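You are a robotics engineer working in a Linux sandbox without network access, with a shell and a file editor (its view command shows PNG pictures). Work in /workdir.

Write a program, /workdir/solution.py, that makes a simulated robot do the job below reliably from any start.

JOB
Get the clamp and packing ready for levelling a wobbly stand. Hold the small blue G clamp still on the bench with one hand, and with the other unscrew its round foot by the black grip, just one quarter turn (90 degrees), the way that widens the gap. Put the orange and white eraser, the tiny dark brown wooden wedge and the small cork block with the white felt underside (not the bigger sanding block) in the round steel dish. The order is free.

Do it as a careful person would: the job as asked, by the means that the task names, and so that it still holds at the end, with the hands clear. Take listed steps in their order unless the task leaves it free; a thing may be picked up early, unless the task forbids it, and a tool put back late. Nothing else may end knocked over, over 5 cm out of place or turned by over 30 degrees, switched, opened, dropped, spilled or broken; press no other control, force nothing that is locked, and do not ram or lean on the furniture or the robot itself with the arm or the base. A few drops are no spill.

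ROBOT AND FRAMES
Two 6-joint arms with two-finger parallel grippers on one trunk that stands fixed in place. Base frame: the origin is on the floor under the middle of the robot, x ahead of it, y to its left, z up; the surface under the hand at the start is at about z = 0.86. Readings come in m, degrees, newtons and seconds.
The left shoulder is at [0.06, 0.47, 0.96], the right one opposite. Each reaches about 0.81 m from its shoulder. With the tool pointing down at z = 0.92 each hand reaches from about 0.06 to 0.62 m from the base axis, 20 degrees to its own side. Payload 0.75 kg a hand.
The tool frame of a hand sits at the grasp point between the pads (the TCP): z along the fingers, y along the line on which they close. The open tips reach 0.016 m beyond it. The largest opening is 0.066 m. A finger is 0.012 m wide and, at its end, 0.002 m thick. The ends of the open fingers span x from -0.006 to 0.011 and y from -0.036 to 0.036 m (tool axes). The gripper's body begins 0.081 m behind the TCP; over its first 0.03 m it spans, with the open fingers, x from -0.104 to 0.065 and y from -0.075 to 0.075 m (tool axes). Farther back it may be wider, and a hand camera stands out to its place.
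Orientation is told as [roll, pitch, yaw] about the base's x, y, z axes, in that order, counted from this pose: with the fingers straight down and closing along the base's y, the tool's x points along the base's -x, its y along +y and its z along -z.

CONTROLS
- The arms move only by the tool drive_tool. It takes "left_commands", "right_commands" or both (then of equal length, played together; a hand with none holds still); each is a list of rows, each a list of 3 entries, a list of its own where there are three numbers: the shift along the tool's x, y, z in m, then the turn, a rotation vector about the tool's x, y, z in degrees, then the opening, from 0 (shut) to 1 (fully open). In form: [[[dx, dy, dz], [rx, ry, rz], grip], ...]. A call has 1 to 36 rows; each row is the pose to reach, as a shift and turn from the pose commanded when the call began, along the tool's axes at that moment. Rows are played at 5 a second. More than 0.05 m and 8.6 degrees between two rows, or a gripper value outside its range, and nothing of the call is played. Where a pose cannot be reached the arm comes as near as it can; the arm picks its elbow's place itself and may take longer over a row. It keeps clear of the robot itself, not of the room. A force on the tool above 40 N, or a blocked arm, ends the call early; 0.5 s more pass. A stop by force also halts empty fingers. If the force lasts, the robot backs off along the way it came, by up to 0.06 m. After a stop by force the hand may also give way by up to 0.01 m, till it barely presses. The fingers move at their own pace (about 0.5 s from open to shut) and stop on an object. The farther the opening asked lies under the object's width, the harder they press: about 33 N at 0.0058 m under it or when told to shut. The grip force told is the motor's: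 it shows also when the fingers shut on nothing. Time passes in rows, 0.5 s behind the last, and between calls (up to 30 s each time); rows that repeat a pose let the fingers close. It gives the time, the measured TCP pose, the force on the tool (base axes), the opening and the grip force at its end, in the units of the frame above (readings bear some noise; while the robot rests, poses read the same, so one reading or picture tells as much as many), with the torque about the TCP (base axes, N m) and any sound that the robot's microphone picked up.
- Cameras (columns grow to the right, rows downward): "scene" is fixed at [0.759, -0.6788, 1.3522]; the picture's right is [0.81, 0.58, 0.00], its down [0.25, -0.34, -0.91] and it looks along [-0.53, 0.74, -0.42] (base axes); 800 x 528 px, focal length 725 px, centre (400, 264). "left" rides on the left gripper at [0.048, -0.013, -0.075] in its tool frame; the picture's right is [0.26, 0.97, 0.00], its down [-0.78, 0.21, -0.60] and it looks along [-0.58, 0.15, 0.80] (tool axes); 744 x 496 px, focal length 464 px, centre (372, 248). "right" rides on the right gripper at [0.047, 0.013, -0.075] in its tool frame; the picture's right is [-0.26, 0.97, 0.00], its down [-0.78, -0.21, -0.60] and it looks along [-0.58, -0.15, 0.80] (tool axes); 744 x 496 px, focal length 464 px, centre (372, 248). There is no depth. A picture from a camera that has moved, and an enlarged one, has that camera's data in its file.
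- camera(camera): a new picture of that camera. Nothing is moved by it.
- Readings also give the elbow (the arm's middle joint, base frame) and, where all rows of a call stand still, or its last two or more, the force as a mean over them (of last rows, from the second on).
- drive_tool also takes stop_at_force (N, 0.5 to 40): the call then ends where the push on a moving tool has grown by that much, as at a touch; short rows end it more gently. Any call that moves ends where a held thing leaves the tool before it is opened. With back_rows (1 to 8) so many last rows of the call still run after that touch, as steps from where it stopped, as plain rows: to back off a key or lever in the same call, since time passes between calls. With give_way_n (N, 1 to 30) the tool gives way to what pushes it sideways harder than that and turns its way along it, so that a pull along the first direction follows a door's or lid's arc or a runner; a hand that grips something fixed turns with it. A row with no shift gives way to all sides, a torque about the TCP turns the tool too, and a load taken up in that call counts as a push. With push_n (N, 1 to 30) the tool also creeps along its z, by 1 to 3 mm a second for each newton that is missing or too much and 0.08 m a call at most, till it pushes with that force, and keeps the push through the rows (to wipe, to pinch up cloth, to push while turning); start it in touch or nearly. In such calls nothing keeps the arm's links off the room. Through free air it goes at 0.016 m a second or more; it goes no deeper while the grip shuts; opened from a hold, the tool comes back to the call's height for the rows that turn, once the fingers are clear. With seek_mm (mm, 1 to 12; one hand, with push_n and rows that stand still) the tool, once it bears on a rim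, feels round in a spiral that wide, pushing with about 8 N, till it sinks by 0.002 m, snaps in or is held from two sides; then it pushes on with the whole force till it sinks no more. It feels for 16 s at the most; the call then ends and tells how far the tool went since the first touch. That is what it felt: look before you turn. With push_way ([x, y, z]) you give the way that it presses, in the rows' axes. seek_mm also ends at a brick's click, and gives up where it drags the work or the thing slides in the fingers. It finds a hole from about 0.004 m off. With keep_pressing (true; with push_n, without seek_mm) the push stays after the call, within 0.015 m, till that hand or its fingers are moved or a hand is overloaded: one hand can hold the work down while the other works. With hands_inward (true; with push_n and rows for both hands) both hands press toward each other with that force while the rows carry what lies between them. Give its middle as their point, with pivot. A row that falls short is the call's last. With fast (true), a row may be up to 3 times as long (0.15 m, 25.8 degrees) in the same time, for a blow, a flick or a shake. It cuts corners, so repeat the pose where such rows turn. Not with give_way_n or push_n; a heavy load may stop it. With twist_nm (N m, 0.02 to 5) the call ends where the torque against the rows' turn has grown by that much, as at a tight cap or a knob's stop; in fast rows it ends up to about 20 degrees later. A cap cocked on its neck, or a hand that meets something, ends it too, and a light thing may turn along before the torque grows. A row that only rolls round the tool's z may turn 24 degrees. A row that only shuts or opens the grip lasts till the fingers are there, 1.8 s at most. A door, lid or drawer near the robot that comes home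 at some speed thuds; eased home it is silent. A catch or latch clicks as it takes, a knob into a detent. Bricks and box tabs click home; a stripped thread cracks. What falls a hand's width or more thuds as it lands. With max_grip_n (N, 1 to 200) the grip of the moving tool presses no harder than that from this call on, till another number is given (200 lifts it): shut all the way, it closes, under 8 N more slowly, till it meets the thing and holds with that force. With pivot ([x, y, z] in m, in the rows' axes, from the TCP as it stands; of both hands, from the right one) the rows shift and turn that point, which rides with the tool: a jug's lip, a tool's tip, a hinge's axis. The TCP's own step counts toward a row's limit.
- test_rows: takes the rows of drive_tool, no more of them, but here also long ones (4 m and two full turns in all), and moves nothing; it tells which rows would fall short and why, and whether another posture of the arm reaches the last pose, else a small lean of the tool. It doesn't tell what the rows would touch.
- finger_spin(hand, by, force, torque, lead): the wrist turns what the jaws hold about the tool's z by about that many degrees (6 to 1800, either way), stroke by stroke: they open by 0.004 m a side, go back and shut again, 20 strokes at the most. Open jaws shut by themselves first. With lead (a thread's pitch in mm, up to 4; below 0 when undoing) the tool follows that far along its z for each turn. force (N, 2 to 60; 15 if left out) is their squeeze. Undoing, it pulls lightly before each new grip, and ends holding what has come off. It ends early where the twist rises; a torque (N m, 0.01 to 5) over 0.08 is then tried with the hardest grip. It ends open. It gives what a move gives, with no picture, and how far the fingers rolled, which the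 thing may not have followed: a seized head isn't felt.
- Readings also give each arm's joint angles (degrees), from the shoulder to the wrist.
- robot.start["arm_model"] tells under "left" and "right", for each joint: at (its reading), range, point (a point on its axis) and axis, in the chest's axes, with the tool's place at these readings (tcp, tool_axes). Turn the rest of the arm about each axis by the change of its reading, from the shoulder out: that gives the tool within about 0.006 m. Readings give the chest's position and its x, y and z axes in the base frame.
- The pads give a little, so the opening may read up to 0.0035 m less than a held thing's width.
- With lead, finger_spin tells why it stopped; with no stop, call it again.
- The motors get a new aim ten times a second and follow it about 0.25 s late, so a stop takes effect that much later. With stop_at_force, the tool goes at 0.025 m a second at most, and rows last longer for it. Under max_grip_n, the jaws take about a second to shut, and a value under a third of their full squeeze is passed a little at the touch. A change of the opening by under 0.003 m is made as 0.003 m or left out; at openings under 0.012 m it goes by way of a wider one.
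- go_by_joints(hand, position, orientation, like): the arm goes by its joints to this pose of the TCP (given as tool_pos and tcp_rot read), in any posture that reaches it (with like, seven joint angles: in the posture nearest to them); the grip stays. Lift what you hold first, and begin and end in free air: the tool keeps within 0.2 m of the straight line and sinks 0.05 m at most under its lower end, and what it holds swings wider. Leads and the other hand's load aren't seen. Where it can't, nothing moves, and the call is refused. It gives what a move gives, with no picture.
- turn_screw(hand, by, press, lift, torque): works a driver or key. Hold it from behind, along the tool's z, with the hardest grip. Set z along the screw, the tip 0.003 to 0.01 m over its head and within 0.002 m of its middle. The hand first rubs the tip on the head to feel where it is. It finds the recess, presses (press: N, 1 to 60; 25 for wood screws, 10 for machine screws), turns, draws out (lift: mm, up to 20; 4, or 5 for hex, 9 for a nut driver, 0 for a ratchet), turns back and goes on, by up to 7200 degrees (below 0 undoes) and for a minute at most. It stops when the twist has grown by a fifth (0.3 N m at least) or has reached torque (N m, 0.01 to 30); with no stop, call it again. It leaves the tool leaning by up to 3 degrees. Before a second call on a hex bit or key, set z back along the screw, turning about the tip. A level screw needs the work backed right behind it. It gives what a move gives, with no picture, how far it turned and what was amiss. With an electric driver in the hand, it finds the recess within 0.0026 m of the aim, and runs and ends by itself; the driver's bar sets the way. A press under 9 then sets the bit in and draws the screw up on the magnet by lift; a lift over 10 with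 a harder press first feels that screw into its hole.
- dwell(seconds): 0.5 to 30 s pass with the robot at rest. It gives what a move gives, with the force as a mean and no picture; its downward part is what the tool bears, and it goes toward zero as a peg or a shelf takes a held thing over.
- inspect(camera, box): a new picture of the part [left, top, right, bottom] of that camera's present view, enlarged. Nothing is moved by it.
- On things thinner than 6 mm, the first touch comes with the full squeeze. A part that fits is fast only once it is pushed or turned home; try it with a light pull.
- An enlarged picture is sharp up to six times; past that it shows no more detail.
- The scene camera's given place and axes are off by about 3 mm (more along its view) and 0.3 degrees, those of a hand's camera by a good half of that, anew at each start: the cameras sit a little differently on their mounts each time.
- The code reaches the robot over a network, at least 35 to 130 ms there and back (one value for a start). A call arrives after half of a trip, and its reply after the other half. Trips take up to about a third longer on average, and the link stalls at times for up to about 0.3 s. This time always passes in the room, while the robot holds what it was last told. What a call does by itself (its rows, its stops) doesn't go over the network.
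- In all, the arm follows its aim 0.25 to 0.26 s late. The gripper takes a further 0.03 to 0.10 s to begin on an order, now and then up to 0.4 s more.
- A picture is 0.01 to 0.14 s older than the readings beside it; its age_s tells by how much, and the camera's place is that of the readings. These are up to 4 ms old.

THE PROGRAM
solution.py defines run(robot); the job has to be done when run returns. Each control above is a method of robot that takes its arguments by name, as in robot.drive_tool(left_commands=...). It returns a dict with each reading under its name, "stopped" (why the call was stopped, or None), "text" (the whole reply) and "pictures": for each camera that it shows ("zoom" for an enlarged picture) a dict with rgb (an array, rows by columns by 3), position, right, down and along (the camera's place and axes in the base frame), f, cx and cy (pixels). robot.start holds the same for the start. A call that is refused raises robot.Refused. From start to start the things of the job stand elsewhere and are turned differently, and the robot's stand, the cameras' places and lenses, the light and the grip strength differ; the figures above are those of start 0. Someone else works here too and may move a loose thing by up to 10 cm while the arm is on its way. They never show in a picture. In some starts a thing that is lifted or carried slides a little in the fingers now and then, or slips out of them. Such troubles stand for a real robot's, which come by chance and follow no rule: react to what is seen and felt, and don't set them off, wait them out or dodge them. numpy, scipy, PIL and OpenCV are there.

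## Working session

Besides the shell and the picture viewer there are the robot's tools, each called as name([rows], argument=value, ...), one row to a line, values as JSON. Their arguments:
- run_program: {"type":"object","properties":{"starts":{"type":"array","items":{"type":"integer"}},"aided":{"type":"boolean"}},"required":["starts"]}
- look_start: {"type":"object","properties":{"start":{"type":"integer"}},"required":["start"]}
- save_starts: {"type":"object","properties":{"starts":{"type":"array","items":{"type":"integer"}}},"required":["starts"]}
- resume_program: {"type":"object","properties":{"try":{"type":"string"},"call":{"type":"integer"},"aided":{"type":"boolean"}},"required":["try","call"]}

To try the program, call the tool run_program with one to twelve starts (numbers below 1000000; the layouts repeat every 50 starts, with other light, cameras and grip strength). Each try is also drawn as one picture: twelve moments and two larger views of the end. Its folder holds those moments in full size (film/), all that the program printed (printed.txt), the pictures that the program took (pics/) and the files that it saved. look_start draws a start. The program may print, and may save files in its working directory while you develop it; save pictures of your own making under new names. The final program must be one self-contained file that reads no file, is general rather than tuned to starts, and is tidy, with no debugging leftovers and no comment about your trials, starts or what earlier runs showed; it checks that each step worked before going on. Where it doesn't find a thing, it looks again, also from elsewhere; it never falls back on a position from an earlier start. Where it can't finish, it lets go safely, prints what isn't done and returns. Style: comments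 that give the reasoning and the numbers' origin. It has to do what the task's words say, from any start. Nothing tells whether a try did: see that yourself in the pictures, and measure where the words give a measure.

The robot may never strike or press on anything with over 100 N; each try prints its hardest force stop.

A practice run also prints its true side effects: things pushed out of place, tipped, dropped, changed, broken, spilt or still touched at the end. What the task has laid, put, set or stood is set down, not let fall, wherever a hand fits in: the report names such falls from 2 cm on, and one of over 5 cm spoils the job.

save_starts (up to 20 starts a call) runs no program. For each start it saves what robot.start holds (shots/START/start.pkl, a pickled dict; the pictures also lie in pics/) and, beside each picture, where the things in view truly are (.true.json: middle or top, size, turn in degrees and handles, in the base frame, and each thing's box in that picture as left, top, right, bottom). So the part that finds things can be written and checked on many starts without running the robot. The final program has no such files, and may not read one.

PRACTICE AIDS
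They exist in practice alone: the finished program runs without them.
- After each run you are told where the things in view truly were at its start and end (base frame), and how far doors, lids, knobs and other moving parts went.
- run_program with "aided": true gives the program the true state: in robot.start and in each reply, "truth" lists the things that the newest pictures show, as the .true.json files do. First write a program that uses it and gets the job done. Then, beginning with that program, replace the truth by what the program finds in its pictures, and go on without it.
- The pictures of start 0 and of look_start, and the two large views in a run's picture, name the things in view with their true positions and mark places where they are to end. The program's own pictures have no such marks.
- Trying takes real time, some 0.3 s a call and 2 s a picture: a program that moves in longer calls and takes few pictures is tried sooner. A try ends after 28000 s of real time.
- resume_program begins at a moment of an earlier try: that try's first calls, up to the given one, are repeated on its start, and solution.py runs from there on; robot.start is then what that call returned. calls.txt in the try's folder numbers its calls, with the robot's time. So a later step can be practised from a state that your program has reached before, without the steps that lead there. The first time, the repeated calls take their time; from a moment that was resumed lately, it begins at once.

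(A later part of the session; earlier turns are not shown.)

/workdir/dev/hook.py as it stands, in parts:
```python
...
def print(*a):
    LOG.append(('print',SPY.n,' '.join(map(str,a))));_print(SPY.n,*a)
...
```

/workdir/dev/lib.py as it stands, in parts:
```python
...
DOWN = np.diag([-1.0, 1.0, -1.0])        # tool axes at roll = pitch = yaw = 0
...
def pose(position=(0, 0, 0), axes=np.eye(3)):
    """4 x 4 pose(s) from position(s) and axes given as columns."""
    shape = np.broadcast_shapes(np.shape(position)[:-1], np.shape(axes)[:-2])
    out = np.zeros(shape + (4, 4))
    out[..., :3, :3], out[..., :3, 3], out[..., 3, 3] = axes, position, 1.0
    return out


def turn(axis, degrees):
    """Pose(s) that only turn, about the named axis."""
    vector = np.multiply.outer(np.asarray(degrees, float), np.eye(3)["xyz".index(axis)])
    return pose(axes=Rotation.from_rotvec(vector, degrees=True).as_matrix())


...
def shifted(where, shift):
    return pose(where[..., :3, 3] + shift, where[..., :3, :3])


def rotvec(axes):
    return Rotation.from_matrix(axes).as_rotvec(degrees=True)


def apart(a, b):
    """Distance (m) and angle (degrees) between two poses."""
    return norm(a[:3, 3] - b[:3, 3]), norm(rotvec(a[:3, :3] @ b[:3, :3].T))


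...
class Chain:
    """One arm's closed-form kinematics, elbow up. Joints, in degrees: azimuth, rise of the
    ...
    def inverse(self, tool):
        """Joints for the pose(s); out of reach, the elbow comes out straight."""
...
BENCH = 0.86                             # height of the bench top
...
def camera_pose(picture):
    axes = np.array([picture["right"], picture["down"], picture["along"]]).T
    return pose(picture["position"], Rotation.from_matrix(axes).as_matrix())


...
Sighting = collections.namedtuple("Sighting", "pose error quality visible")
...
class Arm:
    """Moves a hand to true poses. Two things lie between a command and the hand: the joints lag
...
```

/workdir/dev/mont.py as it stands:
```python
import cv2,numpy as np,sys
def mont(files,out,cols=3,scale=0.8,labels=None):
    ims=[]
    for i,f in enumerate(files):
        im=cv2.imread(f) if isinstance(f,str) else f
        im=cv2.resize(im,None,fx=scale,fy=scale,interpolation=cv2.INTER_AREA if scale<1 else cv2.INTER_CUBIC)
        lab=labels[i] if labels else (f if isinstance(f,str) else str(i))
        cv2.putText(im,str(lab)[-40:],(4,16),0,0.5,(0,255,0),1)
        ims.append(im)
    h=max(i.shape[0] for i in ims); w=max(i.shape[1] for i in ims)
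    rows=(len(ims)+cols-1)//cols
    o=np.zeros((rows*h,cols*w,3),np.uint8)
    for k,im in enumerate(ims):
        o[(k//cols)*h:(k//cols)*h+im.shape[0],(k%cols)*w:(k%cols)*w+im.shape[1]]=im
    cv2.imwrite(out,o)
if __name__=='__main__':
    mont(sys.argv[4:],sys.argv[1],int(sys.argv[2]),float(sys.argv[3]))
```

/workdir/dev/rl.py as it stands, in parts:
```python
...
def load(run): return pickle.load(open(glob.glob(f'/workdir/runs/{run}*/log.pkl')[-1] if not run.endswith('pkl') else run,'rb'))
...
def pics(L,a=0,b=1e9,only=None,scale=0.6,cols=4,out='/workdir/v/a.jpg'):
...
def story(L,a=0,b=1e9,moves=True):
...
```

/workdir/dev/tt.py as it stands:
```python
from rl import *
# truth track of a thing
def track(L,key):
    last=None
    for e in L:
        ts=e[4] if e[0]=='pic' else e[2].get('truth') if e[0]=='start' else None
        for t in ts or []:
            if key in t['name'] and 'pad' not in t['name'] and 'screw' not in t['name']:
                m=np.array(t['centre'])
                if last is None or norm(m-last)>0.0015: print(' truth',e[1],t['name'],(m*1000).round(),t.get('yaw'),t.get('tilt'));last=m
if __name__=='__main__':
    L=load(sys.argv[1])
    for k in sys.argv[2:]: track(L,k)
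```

```bash
cd /workdir/dev && cat > t_sync.py <<'E'
from tt import *
def sync(L):
    st=L[0][2];C={h:Chain(st['arm_model'][h],np.array(st['chest position'])) for h in('left','right')};aim={};out=[]
    fol={e[1]:e[2] for e in L if e[0]=='follow'}
    for e in L:
        if e[0]!='call': continue
        k,r=e[3],e[4];h='left' if 'left_commands' in k or k.get('hand')=='left' else 'right'
        R=pose(r[h+'_tool_pos'],Rotation.from_euler('xyz',r[h+'_tcp_rot'],degrees=True).as_matrix()@DOWN)
        if e[2]=='go_by_joints': aim[h]=pose(k['position'],Rotation.from_euler('xyz',k['orientation'],degrees=True).as_matrix()@DOWN)
        else:
            row=k[h+'_commands'][-1];aim[h]=aim[h]@pose(row[0],Rotation.from_rotvec(row[1],degrees=True).as_matrix())
        if r['stopped']: aim[h]=R
        f=fol.get(e[1]);q=C[h].inverse(R);qa=C[h].inverse(aim[h])
        out.append((e[1],h,q,qa,f,r,aim[h],R))
    return out
if __name__=='__main__':
    L=load(sys.argv[1]);a,b=map(int,sys.argv[2:4])
    for n,h,q,qa,f,r,A,R in sync(L):
        if a<=n<=b: print(n,h[0],'/'.join(f['by'][-2:]) if f else '',q.round(0)[:3],'cmd-read',(qa-q).round(2),f['way'][:3].astype(int) if f else '',((A-R)[:3,3]*1000).round(1),r['stopped'] or '', r[h+'_wrist_force'])
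E
python t_sync.py 011_start6 16 35; python - <<'E'
from tt import *
for d in sorted(glob.glob('/workdir/runs/01[01]_*')):
    L=pickle.load(open(d+'/log.pkl','rb'))
    print(d[14:],[(e[1],int((e[2]['tool']-e[2]['target'])[2,3]*1000)) for e in L if e[0]=='follow' and abs((e[2]['tool']-e[2]['target'])[2,3])>0.011])
E
```

```text
16 l approach/straight [-22.  31.  43.] cmd-read [-0.2   0.35 -0.9  -0.39 -0.18 -0.08] [-1 -1 -1] [ 2.9 -4.5  9.7]  [-20.8, 9.1, 1.1]
17 l  [-22.  31.  43.] cmd-read [-0.21  0.42 -0.77 -0.3  -0.22 -0.1 ]  [ 2.6 -4.2  9.5]  [-15.9, 6.7, 1.2]
18 l pick/straight [-22.  33.  35.] cmd-read [-0.12  3.39  0.22 -0.16 -0.62  0.06] [-1  1 -1] [ 0.4 -1.8 34.6]  [-3.1, 2.2, -8.8]
20 l pack/swing [-44.  27.  25.] cmd-read [-0.18  0.3  -1.54  0.25  0.64 -0.69] [-1 -1 -1] [ 0.4 -2.7 13.4]  [11.7, -9.5, 5.2]
23 l pack/swing [-44.  27.  24.] cmd-read [ 0.01  3.18  0.43 -0.34 -0.49  0.16] [-1  1  1] [-0.6 -0.4 36.2]  [29.9, -27.1, 2.9]
24 l pack/straight [-44.  21.  24.] cmd-read [ 0.07  0.74  0.   -0.01 -0.31  0.07] [ 1 -1 -1] [ 1.9 -0.4  9.6]  [-15.9, 14.8, 10.2]
25 l  [-44.  21.  23.] cmd-read [ 0.29  0.94  0.46  0.18 -0.2   0.08]  [3.1 2.8 8.5]  [-10.3, 7.4, 10.0]
26 l pack/straight [-44.  25.  25.] cmd-read [ 0.19  4.78  0.13 -0.16 -0.34  0.04] [1 1 1] [ 2.2  0.6 57.2]  [-6.0, 6.1, -8.3]
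27 l rise/straight [-44.  25.  18.] cmd-read [ 0.2   4.94  1.17 -0.37 -0.84  0.36] [ 1  1 -1] [-0.6  2.7 52.4]  [2.8, -2.6, -5.7]
28 l hover/swing [-46.  38.  28.] cmd-read [-0.16  4.55  0.66 -0.11 -0.22  0.07] [-1  1  1] [-5.7  3.1 42.6]  [24.0, -25.2, 8.3]
30 l hover/swing [-32.  50.  49.] cmd-read [ 0.37  3.89  0.33 -0.56  0.3   0.15] [1 1 1] [-4.6  4.1 29.7]  [22.0, -13.6, 3.6]
32 l pack/swing [-36.  38.  50.] cmd-read [-0.15  2.03  0.52 -0.95 -0.44  0.79] [-1 -1  1] [-2.  -2.9 20.8]  [3.5, -0.9, 5.4]
35 l approach/swing [-14.  43.  55.] cmd-read [ 0.38  4.07  0.67 -1.04  0.42  0.4 ] [1 1 1] [-2.4  0.7 33.4]  [24.0, -7.0, -1.4]
010_start1 []
010_start13 []
010_start15 [(94, 14)]
010_start18 []
010_start2 []
010_start20 [(59, -40), (66, -40)]
010_start21 [(57, 16), (61, 15), (76, -38), (79, 18), (83, 18), (84, 11)]
010_start28 []
010_start3 []
010_start5 [(52, 24), (53, 19), (54, 11), (58, 12), (210, 11)]
011_start10 [(24, 18), (25, 11), (27, 14), (29, 11), (73, 11)]
011_start11 [(93, 11), (95, 20), (96, 12)]
011_start12 []
011_start14 [(32, -16), (64, 24)]
011_start16 []
011_start17 [(54, 15), (55, 21), (61, 16), (65, 12)]
011_start4 [(61, 12)]
011_start6 [(26, -19), (32, -21), (38, -13), (51, -12)]
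011_start7 [(25, 14), (26, 12), (30, 11), (67, 13), (209, 23)]
011_start9 []
```

```bash
cd /workdir/dev && p(){ echo "== $1"; python t_sync.py $1 $2 $3 | sed 's/stopped in row/STOP/; s/the commanded pose is now//' | cut -c1-230; }; p 010_start5 46 54; p 011_start14 29 35;p 011_start14 60 66; p 011_start17 50 56; p 010_start20 57 61; p 011_start10 21 27
```

```text
== 010_start5
47 l pack/swing [-41.  24.  21.] cmd-read [-0.11  0.23 -1.34  0.21  0.13 -0.41] [-1 -1 -1] [ 1.6 -2.4 11.7]  [-25.0, 22.4, -3.5]
50 l  [-41.  26.  24.] cmd-read [0. 0. 0. 0. 0. 0.]  [0. 0. 0.] STOP 3 (left hand): the force on the tool passed its limit at 40 N (the readings are from after the stop);  the measured one [13.7, -13.4, 3.9]
51 l pack/swing [-41.  26.  23.] cmd-read [ 0.25  0.29  0.2  -0.17 -0.29  0.15] [ 1 -1 -1] [2.2 1.6 2.7]  [-17.5, 14.4, -6.9]
52 l pack/straight [-41.  23.  21.] cmd-read [ 0.18 -1.06  0.38 -0.3  -0.33  0.24] [ 1 -1 -1] [  0.5   1.5 -14.7]  [1.9, -1.5, 5.5]
53 l rise/straight [-41.  25.  19.] cmd-read [ 0.26  2.98  1.31 -0.26 -0.49  0.44] [ 1  1 -1] [ 0.   3.4 27.5]  [-0.5, 0.7, -9.7]
54 l recover/swing [-33.  45.  57.] cmd-read [ 0.13  1.45  0.7  -0.22 -0.12  0.26] [1 1 1] [-1.2  1.6  9.9]  [20.0, -13.8, -1.4]
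== 011_start14
29 l  [-38.  28.  37.] cmd-read [ 0.06  0.66 -0.58  0.    0.28 -0.05]  [ 2.  -0.7  9.8]  [14.9, -12.1, 6.2]
30 l pick/straight [-38.  30.  27.] cmd-read [ 0.15  2.59 -0.98 -0.09  0.13 -0.01] [ 1  1 -1] [ 2.2 -0.1 31.6]  [-7.2, 4.5, -9.5]
32 l pack/swing [-46.  28.  29.] cmd-read [-0.21  1.08 -0.83 -0.16  0.01  0.04] [-1 -1  1] [-0.3 -3.9 19. ]  [11.4, -11.4, 4.2]
35 l pack/swing [-46.  29.  29.] cmd-read [-0.08  2.99 -0.43 -0.15 -0.43 -0.  ] [-1  1  1] [ 0.6 -2.3 39.9]  [20.1, -19.6, -0.6]
== 011_start14
60 l  [-40.  25.  22.] cmd-read [0. 0. 0. 0. 0. 0.]  [0. 0. 0.] STOP 3 (left hand): the force on the tool passed its limit at 40 N (the readings are from after the stop);  the measured one [-25.3, 20.0, -5.6]
61 l pack/swing [-40.  25.  21.] cmd-read [-0.01 -0.44 -1.55  0.16  0.58 -0.13] [ 0 -1 -1] [ 1.6 -1.2  4.7]  [-11.0, 9.6, -2.1]
62 l pack/straight [-40.  23.  25.] cmd-read [ 0.01 -0.73  0.2   0.03 -0.09  0.04] [ 0 -1  1] [ -0.7   0.9 -10.3]  [2.1, -3.0, 4.7]
63 l  [-40.  23.  26.] cmd-read [-0.01 -0.75 -0.68  0.29  0.66 -0.31]  [-0.3  0.6 -5.7]  [10.6, -8.5, 5.0]
64 l pack/straight [-40.  26.  20.] cmd-read [ 0.01  1.59 -0.6   0.11  0.24 -0.1 ] [ 0  1 -1] [ 0.2  0.3 23.1]  [-5.6, 2.9, -9.0]
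65 l hover/swing [-48.  44.  36.] cmd-read [-0.08  1.17 -0.46 -0.07  0.48 -0.24] [-1  1  1] [-2.   0.7 14. ]  [7.3, -7.4, -1.2]
== 011_start17
52 l  [-39.  25.  25.] cmd-read [0. 0. 0. 0. 0. 0.]  [0. 0. 0.] STOP 3 (left hand): the force on the tool passed its limit at 40 N (the readings are from after the stop);  the measured one [-6.3, 5.1, -1.0]
53 l pack/swing [-39.  25.  24.] cmd-read [ 0.02  0.79  0.66 -0.13 -0.75  0.21] [ 0 -1 -1] [0.7 0.1 6.5]  [-5.9, 4.5, -2.6]
54 l pack/straight [-39.  19.  21.] cmd-read [ 0.01 -1.37 -1.84 -0.13  0.57  0.52] [-1 -1 -1] [ 1.2 -1.8 -4.5]  [-22.1, 18.9, 0.6]
55 l rise/straight [-40.  25.  21.] cmd-read [ 0.08  2.51  1.36 -0.46 -0.57  0.52] [1 1 1] [-1.5  1.6 22.5]  [23.9, -18.6, -0.2]
56 l recover/swing [-18.  95. 128.] cmd-read [ 0.42  0.45  0.01  0.82  0.33 -0.39] [1 1 1] [0.  3.2 1. ]  [13.6, -6.9, -3.0]
== 010_start20
57 l pick/straight [-49.  86. 115.] cmd-read [-0.09  1.6  -0.53  0.22  0.31  0.04] [ 1  1 -1] [ 2.1 -1.8 11.2]  [-0.3, -0.4, -9.8]
59 l pack/swing [-38.  14.   5.] cmd-read [ 0.01  1.01  2.22 -0.06 -0.46  0.36] [ 1 -1 -1] [-2.4  1.7 -2. ]  [9.0, -6.7, 10.7]
== 011_start10
21 l pick/straight [-41.  30.  30.] cmd-read [ 0.    3.07 -0.7   0.05  0.19  0.11] [ 1  1 -1] [ 1.1 -0.6 36.1]  [-1.6, 0.7, -8.8]
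23 l  [-42.  29.  25.] cmd-read [0. 0. 0. 0. 0. 0.]  [0. 0. 0.] STOP 6 (left hand): the held thing left the tool;  the measured one [-17.0, 16.6, -7.0]
24 l rise/straight [-43.  35.  30.] cmd-read [ 0.08  1.51  0.17 -0.14  0.2   0.44] [-1  1  1] [-1.1  1.6 14.9]  [25.3, -23.0, 5.2]
25 l hover/swing [-47.  47.  43.] cmd-read [ 0.03  1.05 -0.36 -0.33  0.47  0.05] [-1  1  1] [-1.8  0.7 12.4]  [20.0, -20.9, 6.1]
27 l hover/swing [-33.  40.  29.] cmd-read [ 0.04 -0.98 -0.46  0.16  0.54 -0.  ] [ 1 -1 -1] [ 0.6  0.7 -6.8]  [-24.0, 15.9, -10.3]
```

```bash
cd /workdir/dev && python - <<'E'
from tt import *
L=load('010_start20');story(L,52,68)
L=load('010_start21');story(L,72,80)
E
cd /workdir && cp solution.py dev/sol_011.py && cd dev && python - <<'E'
from tt import *
L=load('011_start6')
calls=[(e[2],e[3]) for e in L if e[0]=='call' and 23<=e[1]<=26]
open('/workdir/solution.py','w').write(f'''calls={calls!r}
def run(robot):
    for i,(n,k) in enumerate(calls):
        r=getattr(robot,n)(**k);t=r["text"]
        print(i,[l for l in t.splitlines() if not l.startswith(("right","chest"))])
''')
E
```

```text
52 l grip 36.0 -> 35.7 F 0.1 [6.8, -7.7, -2.4]
53 l approach/straight 5 to [297. 293. 906.] err [-0.3 -1.9  1.9] 0.6
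55 l approach/straight 5 to [312. 300. 881.] err [-0.  -0.7 -0.8] 0.1
56 l grip 0.0 -> 18.7 F 33.0 [-4.7, -0.4, 12.4]
57 l pick/straight 6 to [312. 302. 940.] err [-0.1  0.5 -2.3] 0.5
58 in hand wedge {'merit': 0.86, 'visible': 0.56, 'change': 2.1, 'angle': 0.8}
59 l pack/swing 25 to [580.  49. 942.] err [ -9.   10.5 -40.9] 6.7
60 scene dish {'merit': 0.78, 'visible': 0.76, 'at': [548.0, 38.0, 860.0]}
61 in hand wedge {'merit': 0.17, 'visible': 0.57, 'change': 0.9, 'angle': 5.06}
61 place wedge {'cost': 0.27, 'lying': [589.0, 39.0, 874.0], 'dish': [553.0, 39.0, 860.0]}
62 l pack/swing 6 to [584.  50. 942.] err [-4.   0.5 -2.6] 0.9
63 l pack/straight 6 to [584.  50. 894.] err [0.5 0.2 6.8] 0.6
63 down wedge {'at': [592.0, 39.0, 884.0]}
64 l grip 27.0 -> 26.9 F 0.0 [16.1, -10.7, 2.8]
65 l pack/straight 4 to [584.  50. 942.] err [ 2.7  3.6 -9. ] 0.8
66 l rise/straight 2 to [587.  53. 960.] err [ -5.9   8.5 -40.6] 5.6
67 l hover/swing 8 to [ 473.   86. 1023.] err [  1.    0.3 -10.3] 0.9
68 in dish cork block {'merit': 0.0, 'due': 0.0, 'at': None}
68 in dish wedge {'merit': 1.07, 'due': 1.0, 'at': [601.0, 30.0, 873.0]}
68 in dish eraser {'merit': 0.61, 'due': 1.0, 'at': [540.0, -1.0, 874.0]}
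72 l approach/settle 1 to [489. 378. 880.] err [ 2.  -2.3  2.4] 1.3
73 l grip 0.0 -> 18.9 F 33.1 [4.2, -1.1, -0.2]
74 l pick/straight 6 to [490. 376. 943.] err [-0.2 -3.9  2.6] 1.6
75 in hand wedge {'merit': 0.81, 'visible': 0.64, 'change': 2.2, 'angle': 3.39}
76 l pack/swing 28 to [615.  19. 948.] err [ -6.9   4.2 -38.9] 5.3
77 scene dish {'merit': 0.7, 'visible': 0.59, 'at': [604.0, 11.0, 860.0]}
78 in hand wedge {'merit': 0.17, 'visible': 0.65, 'change': 2.4, 'angle': 17.38}
78 place wedge {'cost': 2.33, 'lying': [632.0, 9.0, 874.0], 'dish': [596.0, -9.0, 860.0]}
79 l pack/swing 6 to [625.  10. 951.] err [ 2.2 -4.  18.9] 2.2
80 STOP time: 147.4
left_tool_pos: [0.6425, -0.0015, 0.9757]
left_tcp_rot: [29.8, -49.8, -83.8]
left_wrist_force: [-1.3, 0.0, 1.8]
left_wrist_torque: [0.23, 0.18, -0.04]
left_finger_gap: 0.0187
left_grasp_force: 33.1
left_joint angles: [36.7, 58.4, 0.0, 27.5, 13.4, 39.3, -39.0]
left_elbow: [0.29, 0.2981, 1.0659]
right_tool_pos: [0.2877, -0.4013, 1.0808]
right_tcp_rot: [-0.2, -0.5, 15.0]
right_wrist_force: [0.2, 0.1, 0.1]
right_wrist_torque: [0.01, 0.0, 0.01]
right_finger_gap: 0.066
right_grasp_force: 0.1
right_joint angles: [17.0, -23.1, 0.0, 109.1, -0.2, 93.5, 1.9]
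right_elbow: [0.0002, -0.488, 1.2589]
left joints allow a turn about the tool's z of: [130.0, -210.0]
chest position: [-0.0001, 0.0, 0.
```

resume_program(try="011_start6", call=22)

```text
start 6: the program ran to its end; ended at 44 s after 4 calls; force stops 1, the hardest at 40 N; side effects: eraser was let fall 4 cm into its place; picture: runs/012_start6/film.png
truly, at the start (base frame, m): small G clamp middle [0.415, 0.012, 0.872], turned -90.0 degrees; small G clamp screw middle [0.39, -0.084, 0.872], turned to 0.0 degrees (shut -4320.0, open 2880.0); eraser middle [0.571, 0.155, 0.866], turned 90.0 degrees; steel parts dish middle [0.55, -0.01, 0.881], turned -90.0 degrees; mahogany wedge middle [0.489, 0.22, 0.87], turned 58.0 degrees; felt-faced cork rubbing block middle [0.296, -0.053, 0.876], turned 58.0 degrees; small G clamp pad middle [0.39, 0.011, 0.872], slid to 0.0 (shut -0.036, open 0.024); maple headstock veneer middle [0.595, -0.22, 0.861], turned -93.0 degrees; middle bench drawer middle [0.453, -0.2, 0.731], slid to 0.0 (shut 0.0, open 0.34)
truly, at the end (base frame, m): small G clamp middle [0.415, 0.012, 0.872], turned -90.0 degrees; small G clamp screw middle [0.39, -0.084, 0.872], turned to 0.0 degrees (shut -4320.0, open 2880.0); eraser middle [0.53, -0.036, 0.88], turned 149.0 degrees; steel parts dish middle [0.55, -0.01, 0.881], turned -90.0 degrees; mahogany wedge middle [0.489, 0.22, 0.87], turned 58.0 degrees; felt-faced cork rubbing block middle [0.296, -0.053, 0.876], turned 58.0 degrees; small G clamp pad middle [0.39, 0.011, 0.872], slid to 0.0 (shut -0.036, open 0.024); sponge middle [0.69, 0.01, 0.876]; maple headstock veneer middle [0.595, -0.22, 0.861], turned -93.0 degrees; glue brush middle [0.7, -0.179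, 0.867], turned -77.0 degrees; build card middle [0.81, -0.01, 0.86], turned -87.0 degrees; rubber stamp middle [0.81, -0.13, 0.898], turned -66.0 degrees; ink pad middle [0.825, -0.25, 0.868], turned -96.0 degrees; caliper slider middle [0.584, -0.589, 0.867], slid to -0.0 (shut 0.0, open 0.11); cavity cover template middle [0.545, -0.65, 0.862], turned -90.0 degrees; glue pot dial middle [0.931, -0.063, 0.905], turned to 0.0 degrees (shut 0.0, open 180.0)
truly, parts that move: small G clamp screw turns from -4320 (shut) to 2880 (open) degrees: 0 at the start, 0 to 0 on the way, 0 at the end; small G clamp pad slides from -36 (shut) to 24 (open) mm: 0 at the start, 0 to 0 on the way, 0 at the end; middle bench drawer slides from 0 (shut) to 340 (open) mm: 0 at the start, 0 to 0 on the way, 0 at the end; caliper slider slides from 0 (shut) to 110 (open) mm: -0 at the start, -0 to -0 on the way, -0 at the end; glue pot dial turns from 0 (shut) to 180 (open) degrees: 0 at the start, 0 to 0 on the way, 0 at the end
0 ['time: 40.0', 'left_tool_pos: [0.5337, -0.028, 0.9499]', 'left_tcp_rot: [-24.9, -27.0, -12.1]', 'left_wrist_force: [27.4, -26.5, 2.8]', 'left_wrist_torque: [0.26, 0.21, -0.04]', 'left_finger_gap: 0.0208', 'left_grasp_force: 33.3', 'left_joint angles: [44.1, 52.0, 0.0, 35.3, 9.4, 57.8, 23.4]', 'left_elbow: [0.256, 0.2802, 1.0979]', "left joints allow a turn about the tool's z of: [190.0, -150.0]"]
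1 ['time: 40.7', 'left_tool_pos: [0.5335, -0.0282, 0.9485]', 'left_tcp_rot: [-24.9, -26.9, -12.0]', 'left_wrist_force: [-9.3, 8.9, -3.8]', 'left_wrist_torque: [-0.12, -0.08, 0.0]', 'left_finger_gap: 0.0208', 'left_grasp_force: 33.1', 'left_joint angles: [44.1, 51.9, 0.0, 35.9, 9.5, 57.3, 23.4]', 'left_elbow: [0.256, 0.2802, 1.0979]', "left joints allow a turn about the tool's z of: [190.0, -150.0]", 'stops so far: 1, the hardest at 40 N', 'stopped in row 1 (left hand): the force on the tool passed its limit at 40 N (the readings are from after the stop); the commanded pose is now the measured one']
2 ['time: 42.1', 'left_tool_pos: [0.5336, -0.0281, 0.9487]', 'left_tcp_rot: [-24.9, -27.0, -12.0]', 'left_wrist_force: [-5.4, 5.5, -1.9]', 'left_mean force: [-6.72, 6.86, -2.73]', 'left_wrist_torque: [-0.14, 0.0, 0.0]', 'left_finger_gap: 0.0297', 'left_grasp_force: 0.2', 'left_joint angles: [44.1, 51.9, 0.0, 35.9, 9.4, 57.3, 23.4]', 'left_elbow: [0.256, 0.2802, 1.0979]', "left joints allow a turn about the tool's z of: [190.0, -150.0]", 'stops so far: 1, the hardest at 40 N']
3 ['time: 43.6', 'left_tool_pos: [0.5269, -0.0211, 1.0022]', 'left_tcp_rot: [-25.1, -27.6, -12.0]', 'left_wrist_force: [-3.5, 3.1, -9.7]', 'left_wrist_torque: [-0.33, -0.2, 0.03]', 'left_finger_gap: 0.0297', 'left_grasp_force: 0.2', 'left_joint angles: [44.1, 48.9, 0.0, 31.4, 8.7, 64.0, 24.5]', 'left_elbow: [0.2498, 0.2849, 1.112]', "left joints allow a turn about the tool's z of: [200.0, -150.0]", 'stops so far: 1, the hardest at 40 N']
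```

```bash
cd /workdir/dev && cp sol_011.py ../solution.py; python - <<'E'
from tt import *
import io,contextlib
def notes(L,a,b):
    s=io.StringIO()
    with contextlib.redirect_stdout(s): story(L,a,b,False)
    print('\n'.join(l[:150] for l in s.getvalue().splitlines() if l[:1].isdigit() and ' grip ' not in l and "'merit': 0.0," not in l))
L=load('011_start7');track(L,'eraser');track(L,'dish');track(L,'wedge');notes(L,18,92);notes(L,195,240)
E
```

```text
 truth 0 eraser [584. 238. 866.] 70.0 0
 truth 27 eraser [574. 234. 866.] 107.0 0
 truth 53 eraser [571. 232. 928.] 105.0 1
 truth 55 eraser [533. -46. 933.] 157.0 20
 truth 64 eraser [535. -47. 880.] 157.0 0
 truth 0 steel parts dish [550. -10. 881.] -90.0 0
 truth 0 mahogany wedge [458. 279. 870.] 95.0 0
 truth 204 mahogany wedge [455. 276. 932.] 94.0 2
 truth 206 mahogany wedge [566. -17. 943.] 139.0 7
 truth 213 mahogany wedge [573. -24. 898.] 126.0 55
24 STOP time: 45.3
24 the left arm was stopped in row 7 (left hand): the held thing left the tool; the commanded pose is now the measured one
29 place eraser {'cost': 0.57, 'lying': [588.0, -9.0, 874.0], 'dish': [552.0, -9.0, 860.0]}
31 the dish has moved
35 place eraser {'cost': 0.44, 'lying': [541.0, -45.0, 874.0], 'dish': [550.0, -9.0, 860.0]}
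38 scene dish {'merit': 0.96, 'visible': 1.0, 'at': [552.0, -7.0, 860.0]}
53 in hand eraser {'merit': 0.73, 'visible': 0.65, 'change': 2.4, 'angle': 1.02}
55 scene dish {'merit': 0.95, 'visible': 0.82, 'at': [551.0, -7.0, 860.0]}
56 in hand eraser {'merit': 0.29, 'visible': 0.72, 'change': 2.6, 'angle': 5.42}
56 place eraser {'cost': 0.46, 'lying': [541.0, -45.0, 874.0], 'dish': [550.0, -9.0, 860.0]}
57 STOP time: 104.4
59 down eraser {'at': [535.0, -45.0, 886.0]}
64 in dish wedge {'merit': 0.41, 'due': 0.0, 'at': [544.0, -80.0, 875.0]}
64 in dish eraser {'merit': 0.7, 'due': 1.0, 'at': [534.0, -47.0, 874.0]}
66 place wedge {'cost': 0.13, 'lying': [587.0, -10.0, 874.0], 'dish': [551.0, -10.0, 860.0]}
68 the dish has moved
70 in dish wedge {'merit': 0.43, 'due': 0.0, 'at': [547.0, -81.0, 874.0]}
70 in dish eraser {'merit': 0.62, 'due': 1.0, 'at': [534.0, -47.0, 874.0]}
72 place wedge {'cost': -0.12, 'lying': [586.0, -18.0, 874.0], 'dish': [550.0, -9.0, 860.0]}
74 the dish has moved
76 in dish eraser {'merit': 0.67, 'due': 1.0, 'at': [535.0, -46.0, 873.0]}
78 place wedge {'cost': 0.11, 'lying': [586.0, -9.0, 874.0], 'dish': [550.0, -9.0, 860.0]}
80 the dish has moved
82 in dish eraser {'merit': 0.66, 'due': 1.0, 'at': [535.0, -46.0, 873.0]}
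85 place cork block {'cost': 0.53, 'lying': [541.0, 9.0, 874.0], 'dish': [550.0, -9.0, 860.0]}
87 in dish eraser {'merit': 0.39, 'due': 1.0, 'at': [533.0, -45.0, 874.0]}
88 scene dish {'merit': 0.9, 'visible': 0.91, 'at': [552.0, -7.0, 860.0]}
204 in hand wedge {'merit': 0.92, 'visible': 0.63, 'change': 1.5, 'angle': 1.71}
206 scene dish {'merit': 0.89, 'visible': 0.84, 'at': [551.0, -7.0, 860.0]}
207 in hand wedge {'merit': 0.84, 'visible': 0.64, 'change': 0.4, 'angle': 0.75}
207 place wedge {'cost': 6.84, 'lying': [579.0, -17.0, 874.0], 'dish': [552.0, -8.0, 860.0]}
209 down wedge {'at': [582.0, -21.0, 898.0]}
230 the dish is nowhere to be seen
234 in dish cork block {'merit': 0.85, 'due': 1.0, 'at': [548.0, -5.0, 873.0]}
234 in dish wedge {'merit': 0.6, 'due': 1.0, 'at': [589.0, -35.0, 874.0]}
234 in dish eraser {'merit': 0.62, 'due': 1.0, 'at': [537.0, -56.0, 873.0]}
```

```bash
cd /workdir/dev && python - <<'E'
from tt import *
L=load('011_start10');track(L,'clamp');track(L,'eraser');story(L,108,126)
pics(L,105,146,scale=0.55)
E
```

```text
 truth 0 small G clamp [415.  12. 872.] -90.0 0
 truth 191 small G clamp [416.   7. 872.] -91.0 0
 truth 0 eraser [574. 152. 866.] -127.0 0
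 truth 22 eraser [575. 152. 927.] -126.0 15
 truth 26 eraser [582. 148. 866.] -113.0 0
 truth 46 eraser [582. 149. 934.] -113.0 8
 truth 48 eraser [529. -49. 942.] -6.0 21
 truth 55 eraser [545. -54. 880.] -8.0 0
108 l hover/swing 16 to [ 363.   53. 1012.] err [2.  3.6 4.5] 1.1
110 l approach/swing 11 to [374.  50. 953.] err [0.7 1.1 2.5] 0.4
112 l grip 31.6 -> 31.8 F 0.0 [4.6, -6.7, -4.0]
113 l approach/straight 4 to [396.  52. 913.] err [-1.5 -2.8  4.4] 0.7
115 l approach/settle 1 to [396.  52. 913.] err [0.5 0.6 0.3] 0.7
116 l approach/straight 4 to [410.  53. 886.] err [ 3.5 -1.4  7.3] 1.7
117 l approach/settle 1 to [410.  53. 886.] err [ 2.6 -0.5  4.4] 1.5
118 l approach/settle 1 to [410.  53. 886.] err [ 2.9 -0.3  5.8] 1.1
119 l approach/settle 1 to [410.  53. 886.] err [1.2 1.2 1.9] 0.8
120 l grip 0.0 -> 15.6 F 32.9 [-3.4, 2.8, 2.5]
121 l unscrew/hold_clamp 1 to [411.  54. 886.] err [ 0.5 -0.3  1.9] 0.7
122 r unscrew/swing 13 to [ 416. -155.  990.] err [-2.8 -1.6  0.7] 0.4
123 r unscrew/straight 4 to [ 416. -155.  950.] err [0.1 0.1 0.7] 0.3
124 the clamp has moved
125 l grip 24.6 -> 24.6 F 0.1 [0.1, -0.5, 2.6]
126 l withdraw/straight 7 to [375.  51. 953.] err [2.8 1.6 5. ] 1.4
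```

View /workdir/v/a.jpg

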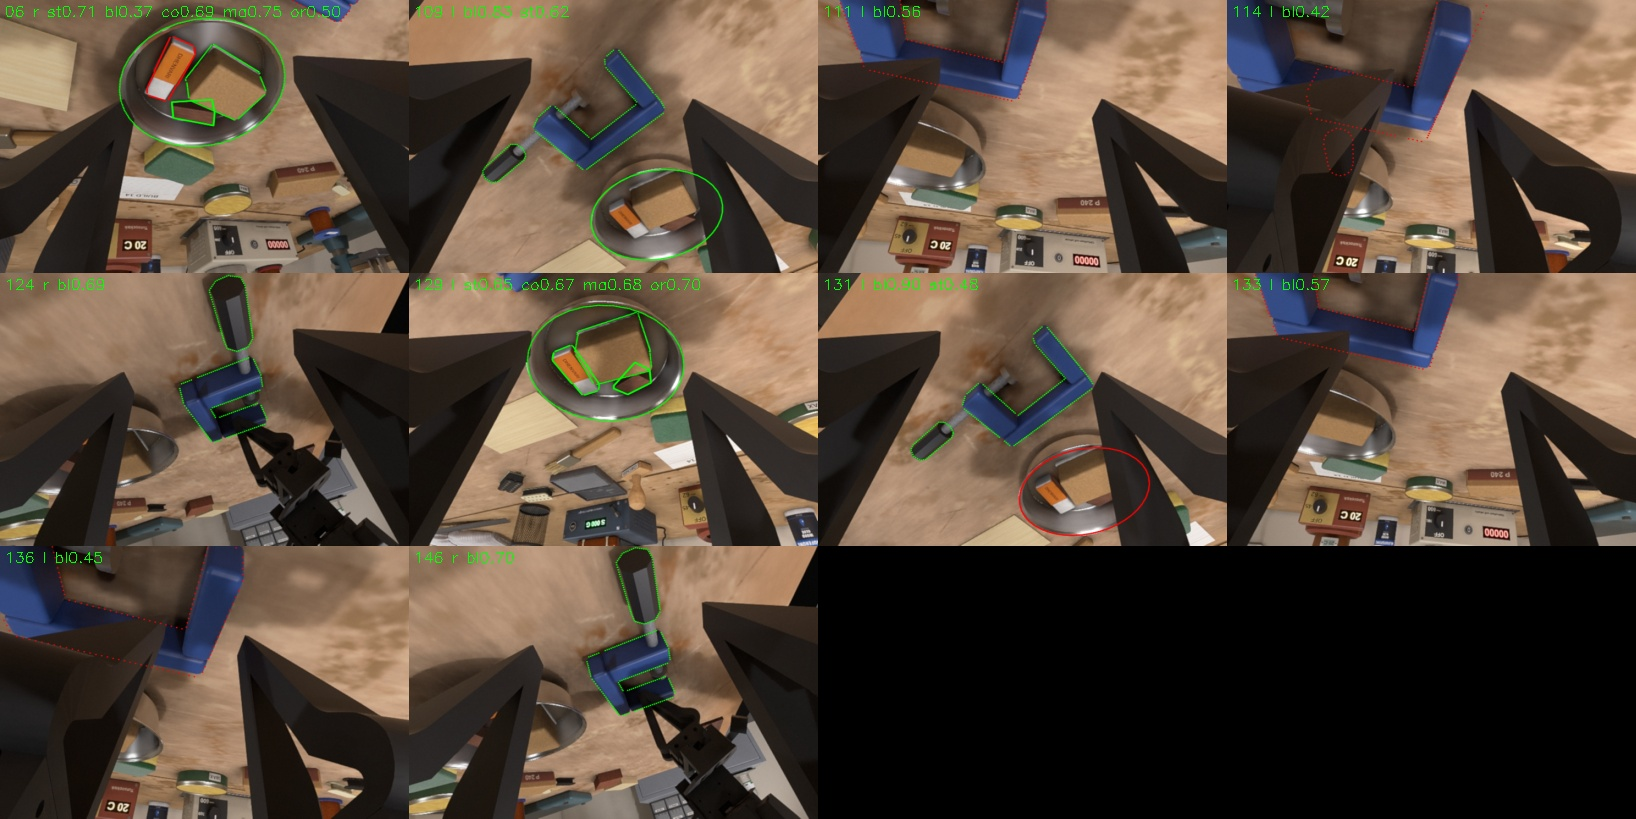

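```bash
cd /workdir/dev && cat > t_moved.py <<'E'
from tt import *
NAME={'blue':'small G clamp','orange':'eraser','mahogany':'mahogany wedge','cork':'felt-faced cork rubbing block','steel':'steel parts dish'}
def runs(pat='01[01]'):
    for d in sorted(glob.glob(f'/workdir/runs/{pat}_*')): yield d[14:],pickle.load(open(d+'/log.pkl','rb'))
if __name__=='__main__':
  rows=[]
  for name,L in runs():
    P={e[1]:e for e in L if e[0]=='pic'};done=set()
    for e in L:
        if e[0]=='sight' and e[2]['by']=='locate' and e[1] in P and e[1] not in done:
            done.add(e[1]);d=e[2];S=Sighting(*d['s']);p=P[e[1]]
            t=[t for t in p[4] or [] if t['name']==NAME[d['mat']]]
            if not t or S.quality<0.45: continue
            sh=SH[[k for k in SH if SH[k].material==d['mat']][0]]
            mid=lambda T: T[:2,3]
            tr=np.array(t[0]['centre'][:2]);g=norm(mid(d['guess'])-tr);s=norm(mid(S.pose)-tr)
            sft,ang=apart(S.pose,d['guess']);
            rows.append((name,e[1],d['mat'],p[2][0],'align' if 'align' in p[5] else 'over',sft*1000,ang if d['mat']!='steel' else 0,g*1000,s*1000,S.quality,S.visible))
  A=[r for r in rows if r[4]=='align']
  for m in NAME:
    R=np.array([r[5:] for r in A if r[2]==m]);print(m,len(R),'shift',np.percentile(R[:,0],[50,90,99,100]).round(1),'angle',np.percentile(R[:,1],[50,90,99,100]).round(1),'guess-truth',np.percentile(R[:,2],[50,90,100]).round(1),'seen-truth',np.percentile(R[:,3],[50,90,100]).round(1))
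  for r in A:
    if r[5]>15 or r[6]>8: print(*r[:5],np.round(r[5:],2))
E
python t_moved.py; python - <<'E'
from tt import *
L=load('011_start7');pics(L,28,80,only=lambda e:e[1] in(28,31,33,37,67,68,73,74,79,80,87,64),scale=0.55)
E
```

```text
blue 328 shift [ 2.4  7.5 14.1 17.2] angle [0.3 1.4 3.4 7.1] guess-truth [ 5.7 10.5 12.7] seen-truth [ 6.4 11.6 15.7]
orange 41 shift [ 2.8  9.2 10.8 11. ] angle [0.3 1.2 1.8 2.1] guess-truth [3.8 8.6 9.8] seen-truth [ 3.4  7.6 12.8]
mahogany 51 shift [ 3.4  9.9 13.7 14.2] angle [0.3 1.1 1.9 2.2] guess-truth [ 5.5  9.5 12.2] seen-truth [ 4.5 10.9 13.4]
cork 41 shift [ 2.9 12.3 18.6 21.1] angle [0.4 1.9 4.2 5.3] guess-truth [ 6.8 11.8 17.4] seen-truth [ 5.4  9.8 23.7]
steel 77 shift [ 4.4 11.8 32.4 32.4] angle [0. 0. 0. 0.] guess-truth [ 3.6  7.3 14.8] seen-truth [ 5.1 11.5 33.6]
010_start1 64 steel r align [15.64  0.    4.5  17.82  0.87  0.78]
010_start3 74 cork r align [21.14  2.43 13.01 23.69  0.96  1.  ]
011_start12 102 steel r align [15.25  0.    6.5  21.71  0.95  0.63]
011_start12 122 blue r align [17.22  1.28 11.6   5.66  0.68  0.94]
011_start12 161 blue r align [16.92  1.43 11.84  5.22  0.66  0.94]
011_start12 210 blue r align [16.84  1.03 12.19  4.68  0.66  0.94]
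011_start7 31 steel l align [23.05  0.    2.69 22.79  0.53  0.19]
011_start7 68 steel l align [32.34  0.    0.76 32.33  0.5   0.12]
011_start7 74 steel l align [32.41  0.    1.26 33.57  0.55  0.15]
```

View /workdir/v/a.jpg

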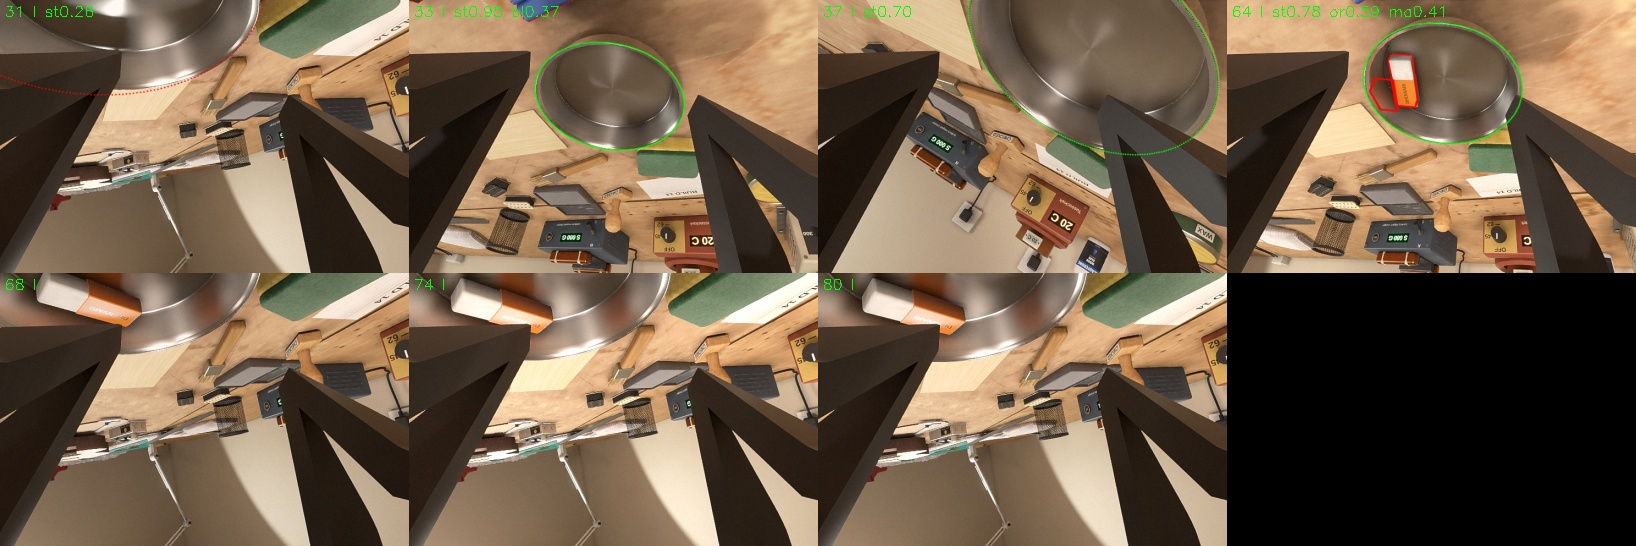

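```bash
cd /workdir/dev && cat data.py | head -40; cat > t_err.py <<'E'
from t_moved import *
from multiprocessing import Pool
def truepose(t,sh):
    return pose([*t['centre'][:2],BENCH])@turn('z',t['yaw'])
def one(d):
    L=pickle.load(open(d+'/log.pkl','rb'));st=L[0][2];out=[]
    class R: start=st
    arms={h:Arm(R,h) for h in('left','right')};P={e[1]:e for e in L if e[0]=='pic'};done=set();gap={'left':.066,'right':.066};last={}
    for e in L:
        if e[0]=='call':
            for h in gap: gap[h]=e[4][h+'_finger_gap']
        if e[0]=='sight' and e[2]['by']=='locate' and e[1] not in done and e[2]['mat'] in('blue','steel','cork'):
            done.add(e[1]);dd=e[2];S=Sighting(*dd['s']);p=P[e[1]];h=p[2];a=arms[h]
            t=[t for t in p[4] or [] if t['name']==NAME[dd['mat']]]
            if not t or S.quality<0.6 or S.visible<0.55: continue
            pc=pic(p);reading=camera_pose(pc)@inv(a.mount);sh=MAT[dd['mat']];T=truepose(t[0],sh)
            if dd['mat']=='cork' and abs((np.degrees(np.arctan2(*S.pose[1::-1,0]))-t[0]['yaw']+90)%180-90)>15: continue
            if dd['mat']=='cork' and (S.pose[:2,0]@T[:2,0])<0: T=T@turn('z',180)
            tool0=T@inv(S.pose)@dd['pivot']@S.error if dd['mat']!='steel' else shifted(dd['pivot']@S.error,(T-S.pose)[:3,3])
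            E=inv(reading)@tool0
            out.append((d[14:],e[1],h,dd['mat'],'align' if 'align' in p[5] else 'over',a.chain.inverse(reading),E[:3,3]*1000,rotvec(E[:3,:3]),(tool0-reading)[:3,3]*1000))
    return out
if __name__=='__main__':
    rows=sum(map(one,sorted(glob.glob('/workdir/runs/01[01]_*'))),[]);pickle.dump(rows,open('err.pkl','wb'))
    B=[r for r in rows if r[3]=='blue'];print('blue',len(B),'t rms',np.sqrt(np.mean([r[6]**2 for r in B],0)).round(1),'r rms',np.sqrt(np.mean([r[7]**2 for r in B],0)).round(1),'mean',np.mean([r[6] for r in B],0).round(1),np.mean([r[7] for r in B],0).round(1))
    for name in('011_start10','011_start12'):
      for h in('left','right'):
        for r in [r for r in rows if r[0]==name and r[2]==h][:12]: print(*r[:5],r[5].round(0),r[8].round(0),r[7].round(1))
E
python t_err.py
```

```text
import sys,glob,pickle,json;sys.path.insert(0,'/workdir/dev')
from lib import *
from mont import mont
np.set_printoptions(suppress=True,linewidth=200,precision=3)
SH={'small G clamp':CLAMP,'steel parts dish':DISH,'eraser':ERASER,'mahogany wedge':WEDGE,'felt-faced cork rubbing block':BLOCK}
def tpose(t): return pose([*t['centre'][:2],BENCH])@turn('z',t['yaw'])
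def toolof(r,h): return pose(r[h+'_tool_pos'],Rotation.from_euler('xyz',r[h+'_tcp_rot'],degrees=True).as_matrix()@DOWN)
def shot(s):
    T={}
    for c in ('scene','left','right'):
        for t in json.load(open(f'/workdir/shots/{s}/pics/000_{c}.true.json'))['things']: T[t['name']]=t
    return pickle.load(open(f'/workdir/shots/{s}/start.pkl','rb')),T
def draw(im,v,parts,M,col=(0,255,0)):
    p,n,r,m=outline(v,parts,M,300);q=apply(M,p);u=v.pixels(q)+n*(r*v.f/q[:,2])[:,None]
    for a in u:
        if 0<=a[0]<im.shape[1]-1 and 0<=a[1]<im.shape[0]-1: cv2.circle(im,(int(a[0]*16),int(a[1]*16)),12,col,-1,cv2.LINE_AA,4)
def bgr(p): return np.ascontiguousarray(p['rgb'][...,::-1])
def sharemap(v):
    col=dict(blue=(255,0,0),black=(120,0,120),orange=(0,140,255),white=(255,255,255),mahogany=(0,0,255),cork=(0,255,0),steel=(120,120,0))
    return np.clip(sum(v.share(k)[...,None]*np.array(c) for k,c in col.items()),0,255).astype(np.uint8)
blue 259 t rms [3.8 2.8 3.8] r rms [1.3 1.7 2.9] mean [ 0.7  0.6 -1.7] [-0.1  0.1  0.8]
011_start10 5 left steel over [-47.  37.  24.   1.  87.  -2.] [-4. -0.  1.] [-1.5  1.8  0.4]
011_start10 9 left steel align [-46.  42.  52.  -5.  41. -25.] [-2. -1. -2.] [-2.8  0.4  1.3]
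011_start10 26 left steel over [-47.  47.  43.   1.  73.  -2.] [-3. -0.  1.] [-1.6  1.9  0.6]
011_start10 55 left steel over [-47.  46.  44.   0.  72.  -2.] [-3. -0.  0.] [-1.4  1.7  0.5]
011_start10 81 left steel over [-47.  46.  42.   1.  73.  -3.] [-2.  0.  0.] [-1.3  1.7  0.5]
011_start10 109 left blue over [-54.  39.  28.   1. 107.  -2.] [-2.  8.  2.] [-1.2  0.1  3.7]
011_start10 129 left steel over [-47.  37.  23.   1.  88.  -3.] [-10.   2.  -1.] [-2.4  0.7  0.7]
011_start10 131 left blue over [-56.  40.  29.   1. 106.  -3.] [-3.  8.  3.] [-1.5  0.1  3.6]
011_start10 152 left steel over [-47.  44.  39.   1.  74.  -3.] [-9.  0. -0.] [-2.6  1.1  1. ]
011_start10 154 left blue over [-55.  39.  27.  -0. 107.  -2.] [-2.  7.  3.] [-1.4  0.2  3.3]
011_start10 174 left steel over [-47.  45.  41.   0.  74.  -2.] [-9. -0. -0.] [-2.5  1.1  0.9]
011_start10 176 left blue over [-55.  40.  28.  -0. 106.  -1.] [-2.  8.  3.] [-1.4  0.2  3.3]
011_start10 84 right cork over [39. 84. 93.  0. 91.  3.] [-1.  6. -2.] [-1.1 -0.   5.4]
011_start10 89 right cork align [ 18.  95. 121.  24.  49. -62.] [2. 2. 1.] [ 1.6 -1.2  5.6]
011_start10 92 right cork align [ 24.  89. 123.  25.  40. -60.] [3. 0. 1.] [ 1.3 -1.2  6. ]
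011_start10 106 right steel over [45. 45. 40. -0. 80.  2.] [ 5. -4.  1.] [-2.7 -0.6  0.8]
011_start12 5 left steel over [-40.  47.  41.   1.  87.  -2.] [1. 7. 2.] [ 1.9  2.  -0.3]
011_start12 33 left steel over [-40.  38.  24.   0. 100.  -2.] [0. 8. 2.] [ 2.1  1.5 -0.1]
011_start12 61 left steel over [-40.  41.  25.   0. 100.  -2.] [0. 6. 1.] [ 1.6  1.8 -0.1]
011_start12 111 left blue over [-45.  46.  39.   4. 106.  24.] [-5. 11.  3.] [ 0.9 -1.1  0.8]
011_start12 143 left steel over [-34.  43.  30.  -2.  98.  28.] [-1.  6.  2.] [ 2.7  0.5 -0.3]
011_start12 145 left blue over [-47.  43.  36.   4. 107.  25.] [-6. 11.  3.] [ 0.4 -1.1  0.3]
011_start12 195 left steel over [-34.  48.  41.  -5.  88.  29.] [-0.  6.  2.] [ 2.8  0.4 -0.5]
011_start12 197 left blue over [-47.  42.  33.   4. 108.  25.] [-6. 11.  3.] [ 0.2 -1.1  0.8]
011_start12 242 left steel over [-34.  47.  41.  -5.  88.  29.] [0. 6. 2.] [ 2.9  0.4 -0.5]
011_start12 68 right steel over [50. 39. 34. -1. 70.  2.] [ 2. -5. -1.] [-2.9  2.   1.4]
011_start12 94 right steel over [ 41.  38.  36.  17.  68. -37.] [ 3. -6.  3.] [-3.3 -1.4  1.8]
011_start12 100 right cork over [ 63.  55.  53.   5. 101.  28.] [-12.  -3.  -2.] [-0.4  0.9  0.8]
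011_start12 102 right steel align [ 57.  39.  53. -33.  30.  55.] [ 12. -18.  -7.] [-1.2  3.2  2.1]
011_start12 108 right steel over [ 61.  30.  22. -18.  74.  38.] [  2. -10.  -4.] [-2.   4.3  1.2]
011_start12 122 right blue align [ 42.  57.  73.  21.  57. -54.] [-2. -4.  2.] [ 0.2 -2.1  2.3]
011_start12 124 right blue align [ 44.  53.  68.  20.  63. -52.] [-1. -5.  3.] [-1.2 -2.3  2.4]
011_start12 127 right blue align [ 47.  48.  66.  19.  57. -50.] [ 2. -7.  3.] [-1.3 -1.7  2.7]
011_start12 135 right blue align [ 55.  64.  88.  -7.  35. -33.] [  1. -16.   4.] [-2.3  2.   4.1]
011_start12 161 right blue align [ 42.  56.  72.  21.  57. -55.] [-1. -3.  2.] [ 0.3 -2.3  1.9]
011_start12 174 right blue align [ 47.  58.  73.  13.  55. -49.] [ 1. -9.  4.] [-2.1 -1.2  2.9]
011_start12 176 right blue align [ 43.  51.  64.  21.  64. -54.] [ 2. -5.  4.] [-2.4 -2.5  2.8]
```

```bash
cd /workdir/dev && python - <<'E'
from tt import *
L=load('011_start12');track(L,'cork');track(L,'dish');
print([(e[1],e[2][0],e[5][-3:-1]) for e in L if e[0]=='pic' and 60<e[1]<108])
pics(L,60,140,only=lambda e:e[1] in(63,66,70,73,75,77,96,98,100,102,105,135,137),scale=0.55,cols=4)
E
```

```text
 truth 0 felt-faced cork rubbing block [286. -45. 876.] -159.0 0
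 truth 0 steel parts dish [550.  90. 881.] -90.0 0
[(61, 'l', ['look_over', 'hand_view']), (64, 'r', ['look_over', 'hand_view']), (66, 'r', ['align', 'hand_view']), (68, 'r', ['look_over', 'hand_view']), (70, 'r', ['look_over', 'hand_view']), (72, 's', ['find', 'glimpses']), (74, 'r', ['look_over', 'hand_view']), (77, 'l', ['look_over', 'hand_view']), (79, 'l', ['look_over', 'hand_view']), (81, 'l', ['glimpses', 'hand_view']), (83, 'l', ['glimpses', 'hand_view']), (85, 'l', ['glimpses', 'hand_view']), (87, 'l', ['glimpses', 'hand_view']), (90, 'r', ['glimpses', 'hand_view']), (92, 'r', ['glimpses', 'hand_view']), (94, 'r', ['look_over', 'hand_view']), (96, 's', ['find', 'glimpses']), (98, 'r', ['look_over', 'hand_view']), (100, 'r', ['look_over', 'hand_view']), (102, 'r', ['align', 'hand_view']), (103, 's', ['pack', 'dish_in_scene']), (105, 'r', ['align', 'hand_view'])]
```

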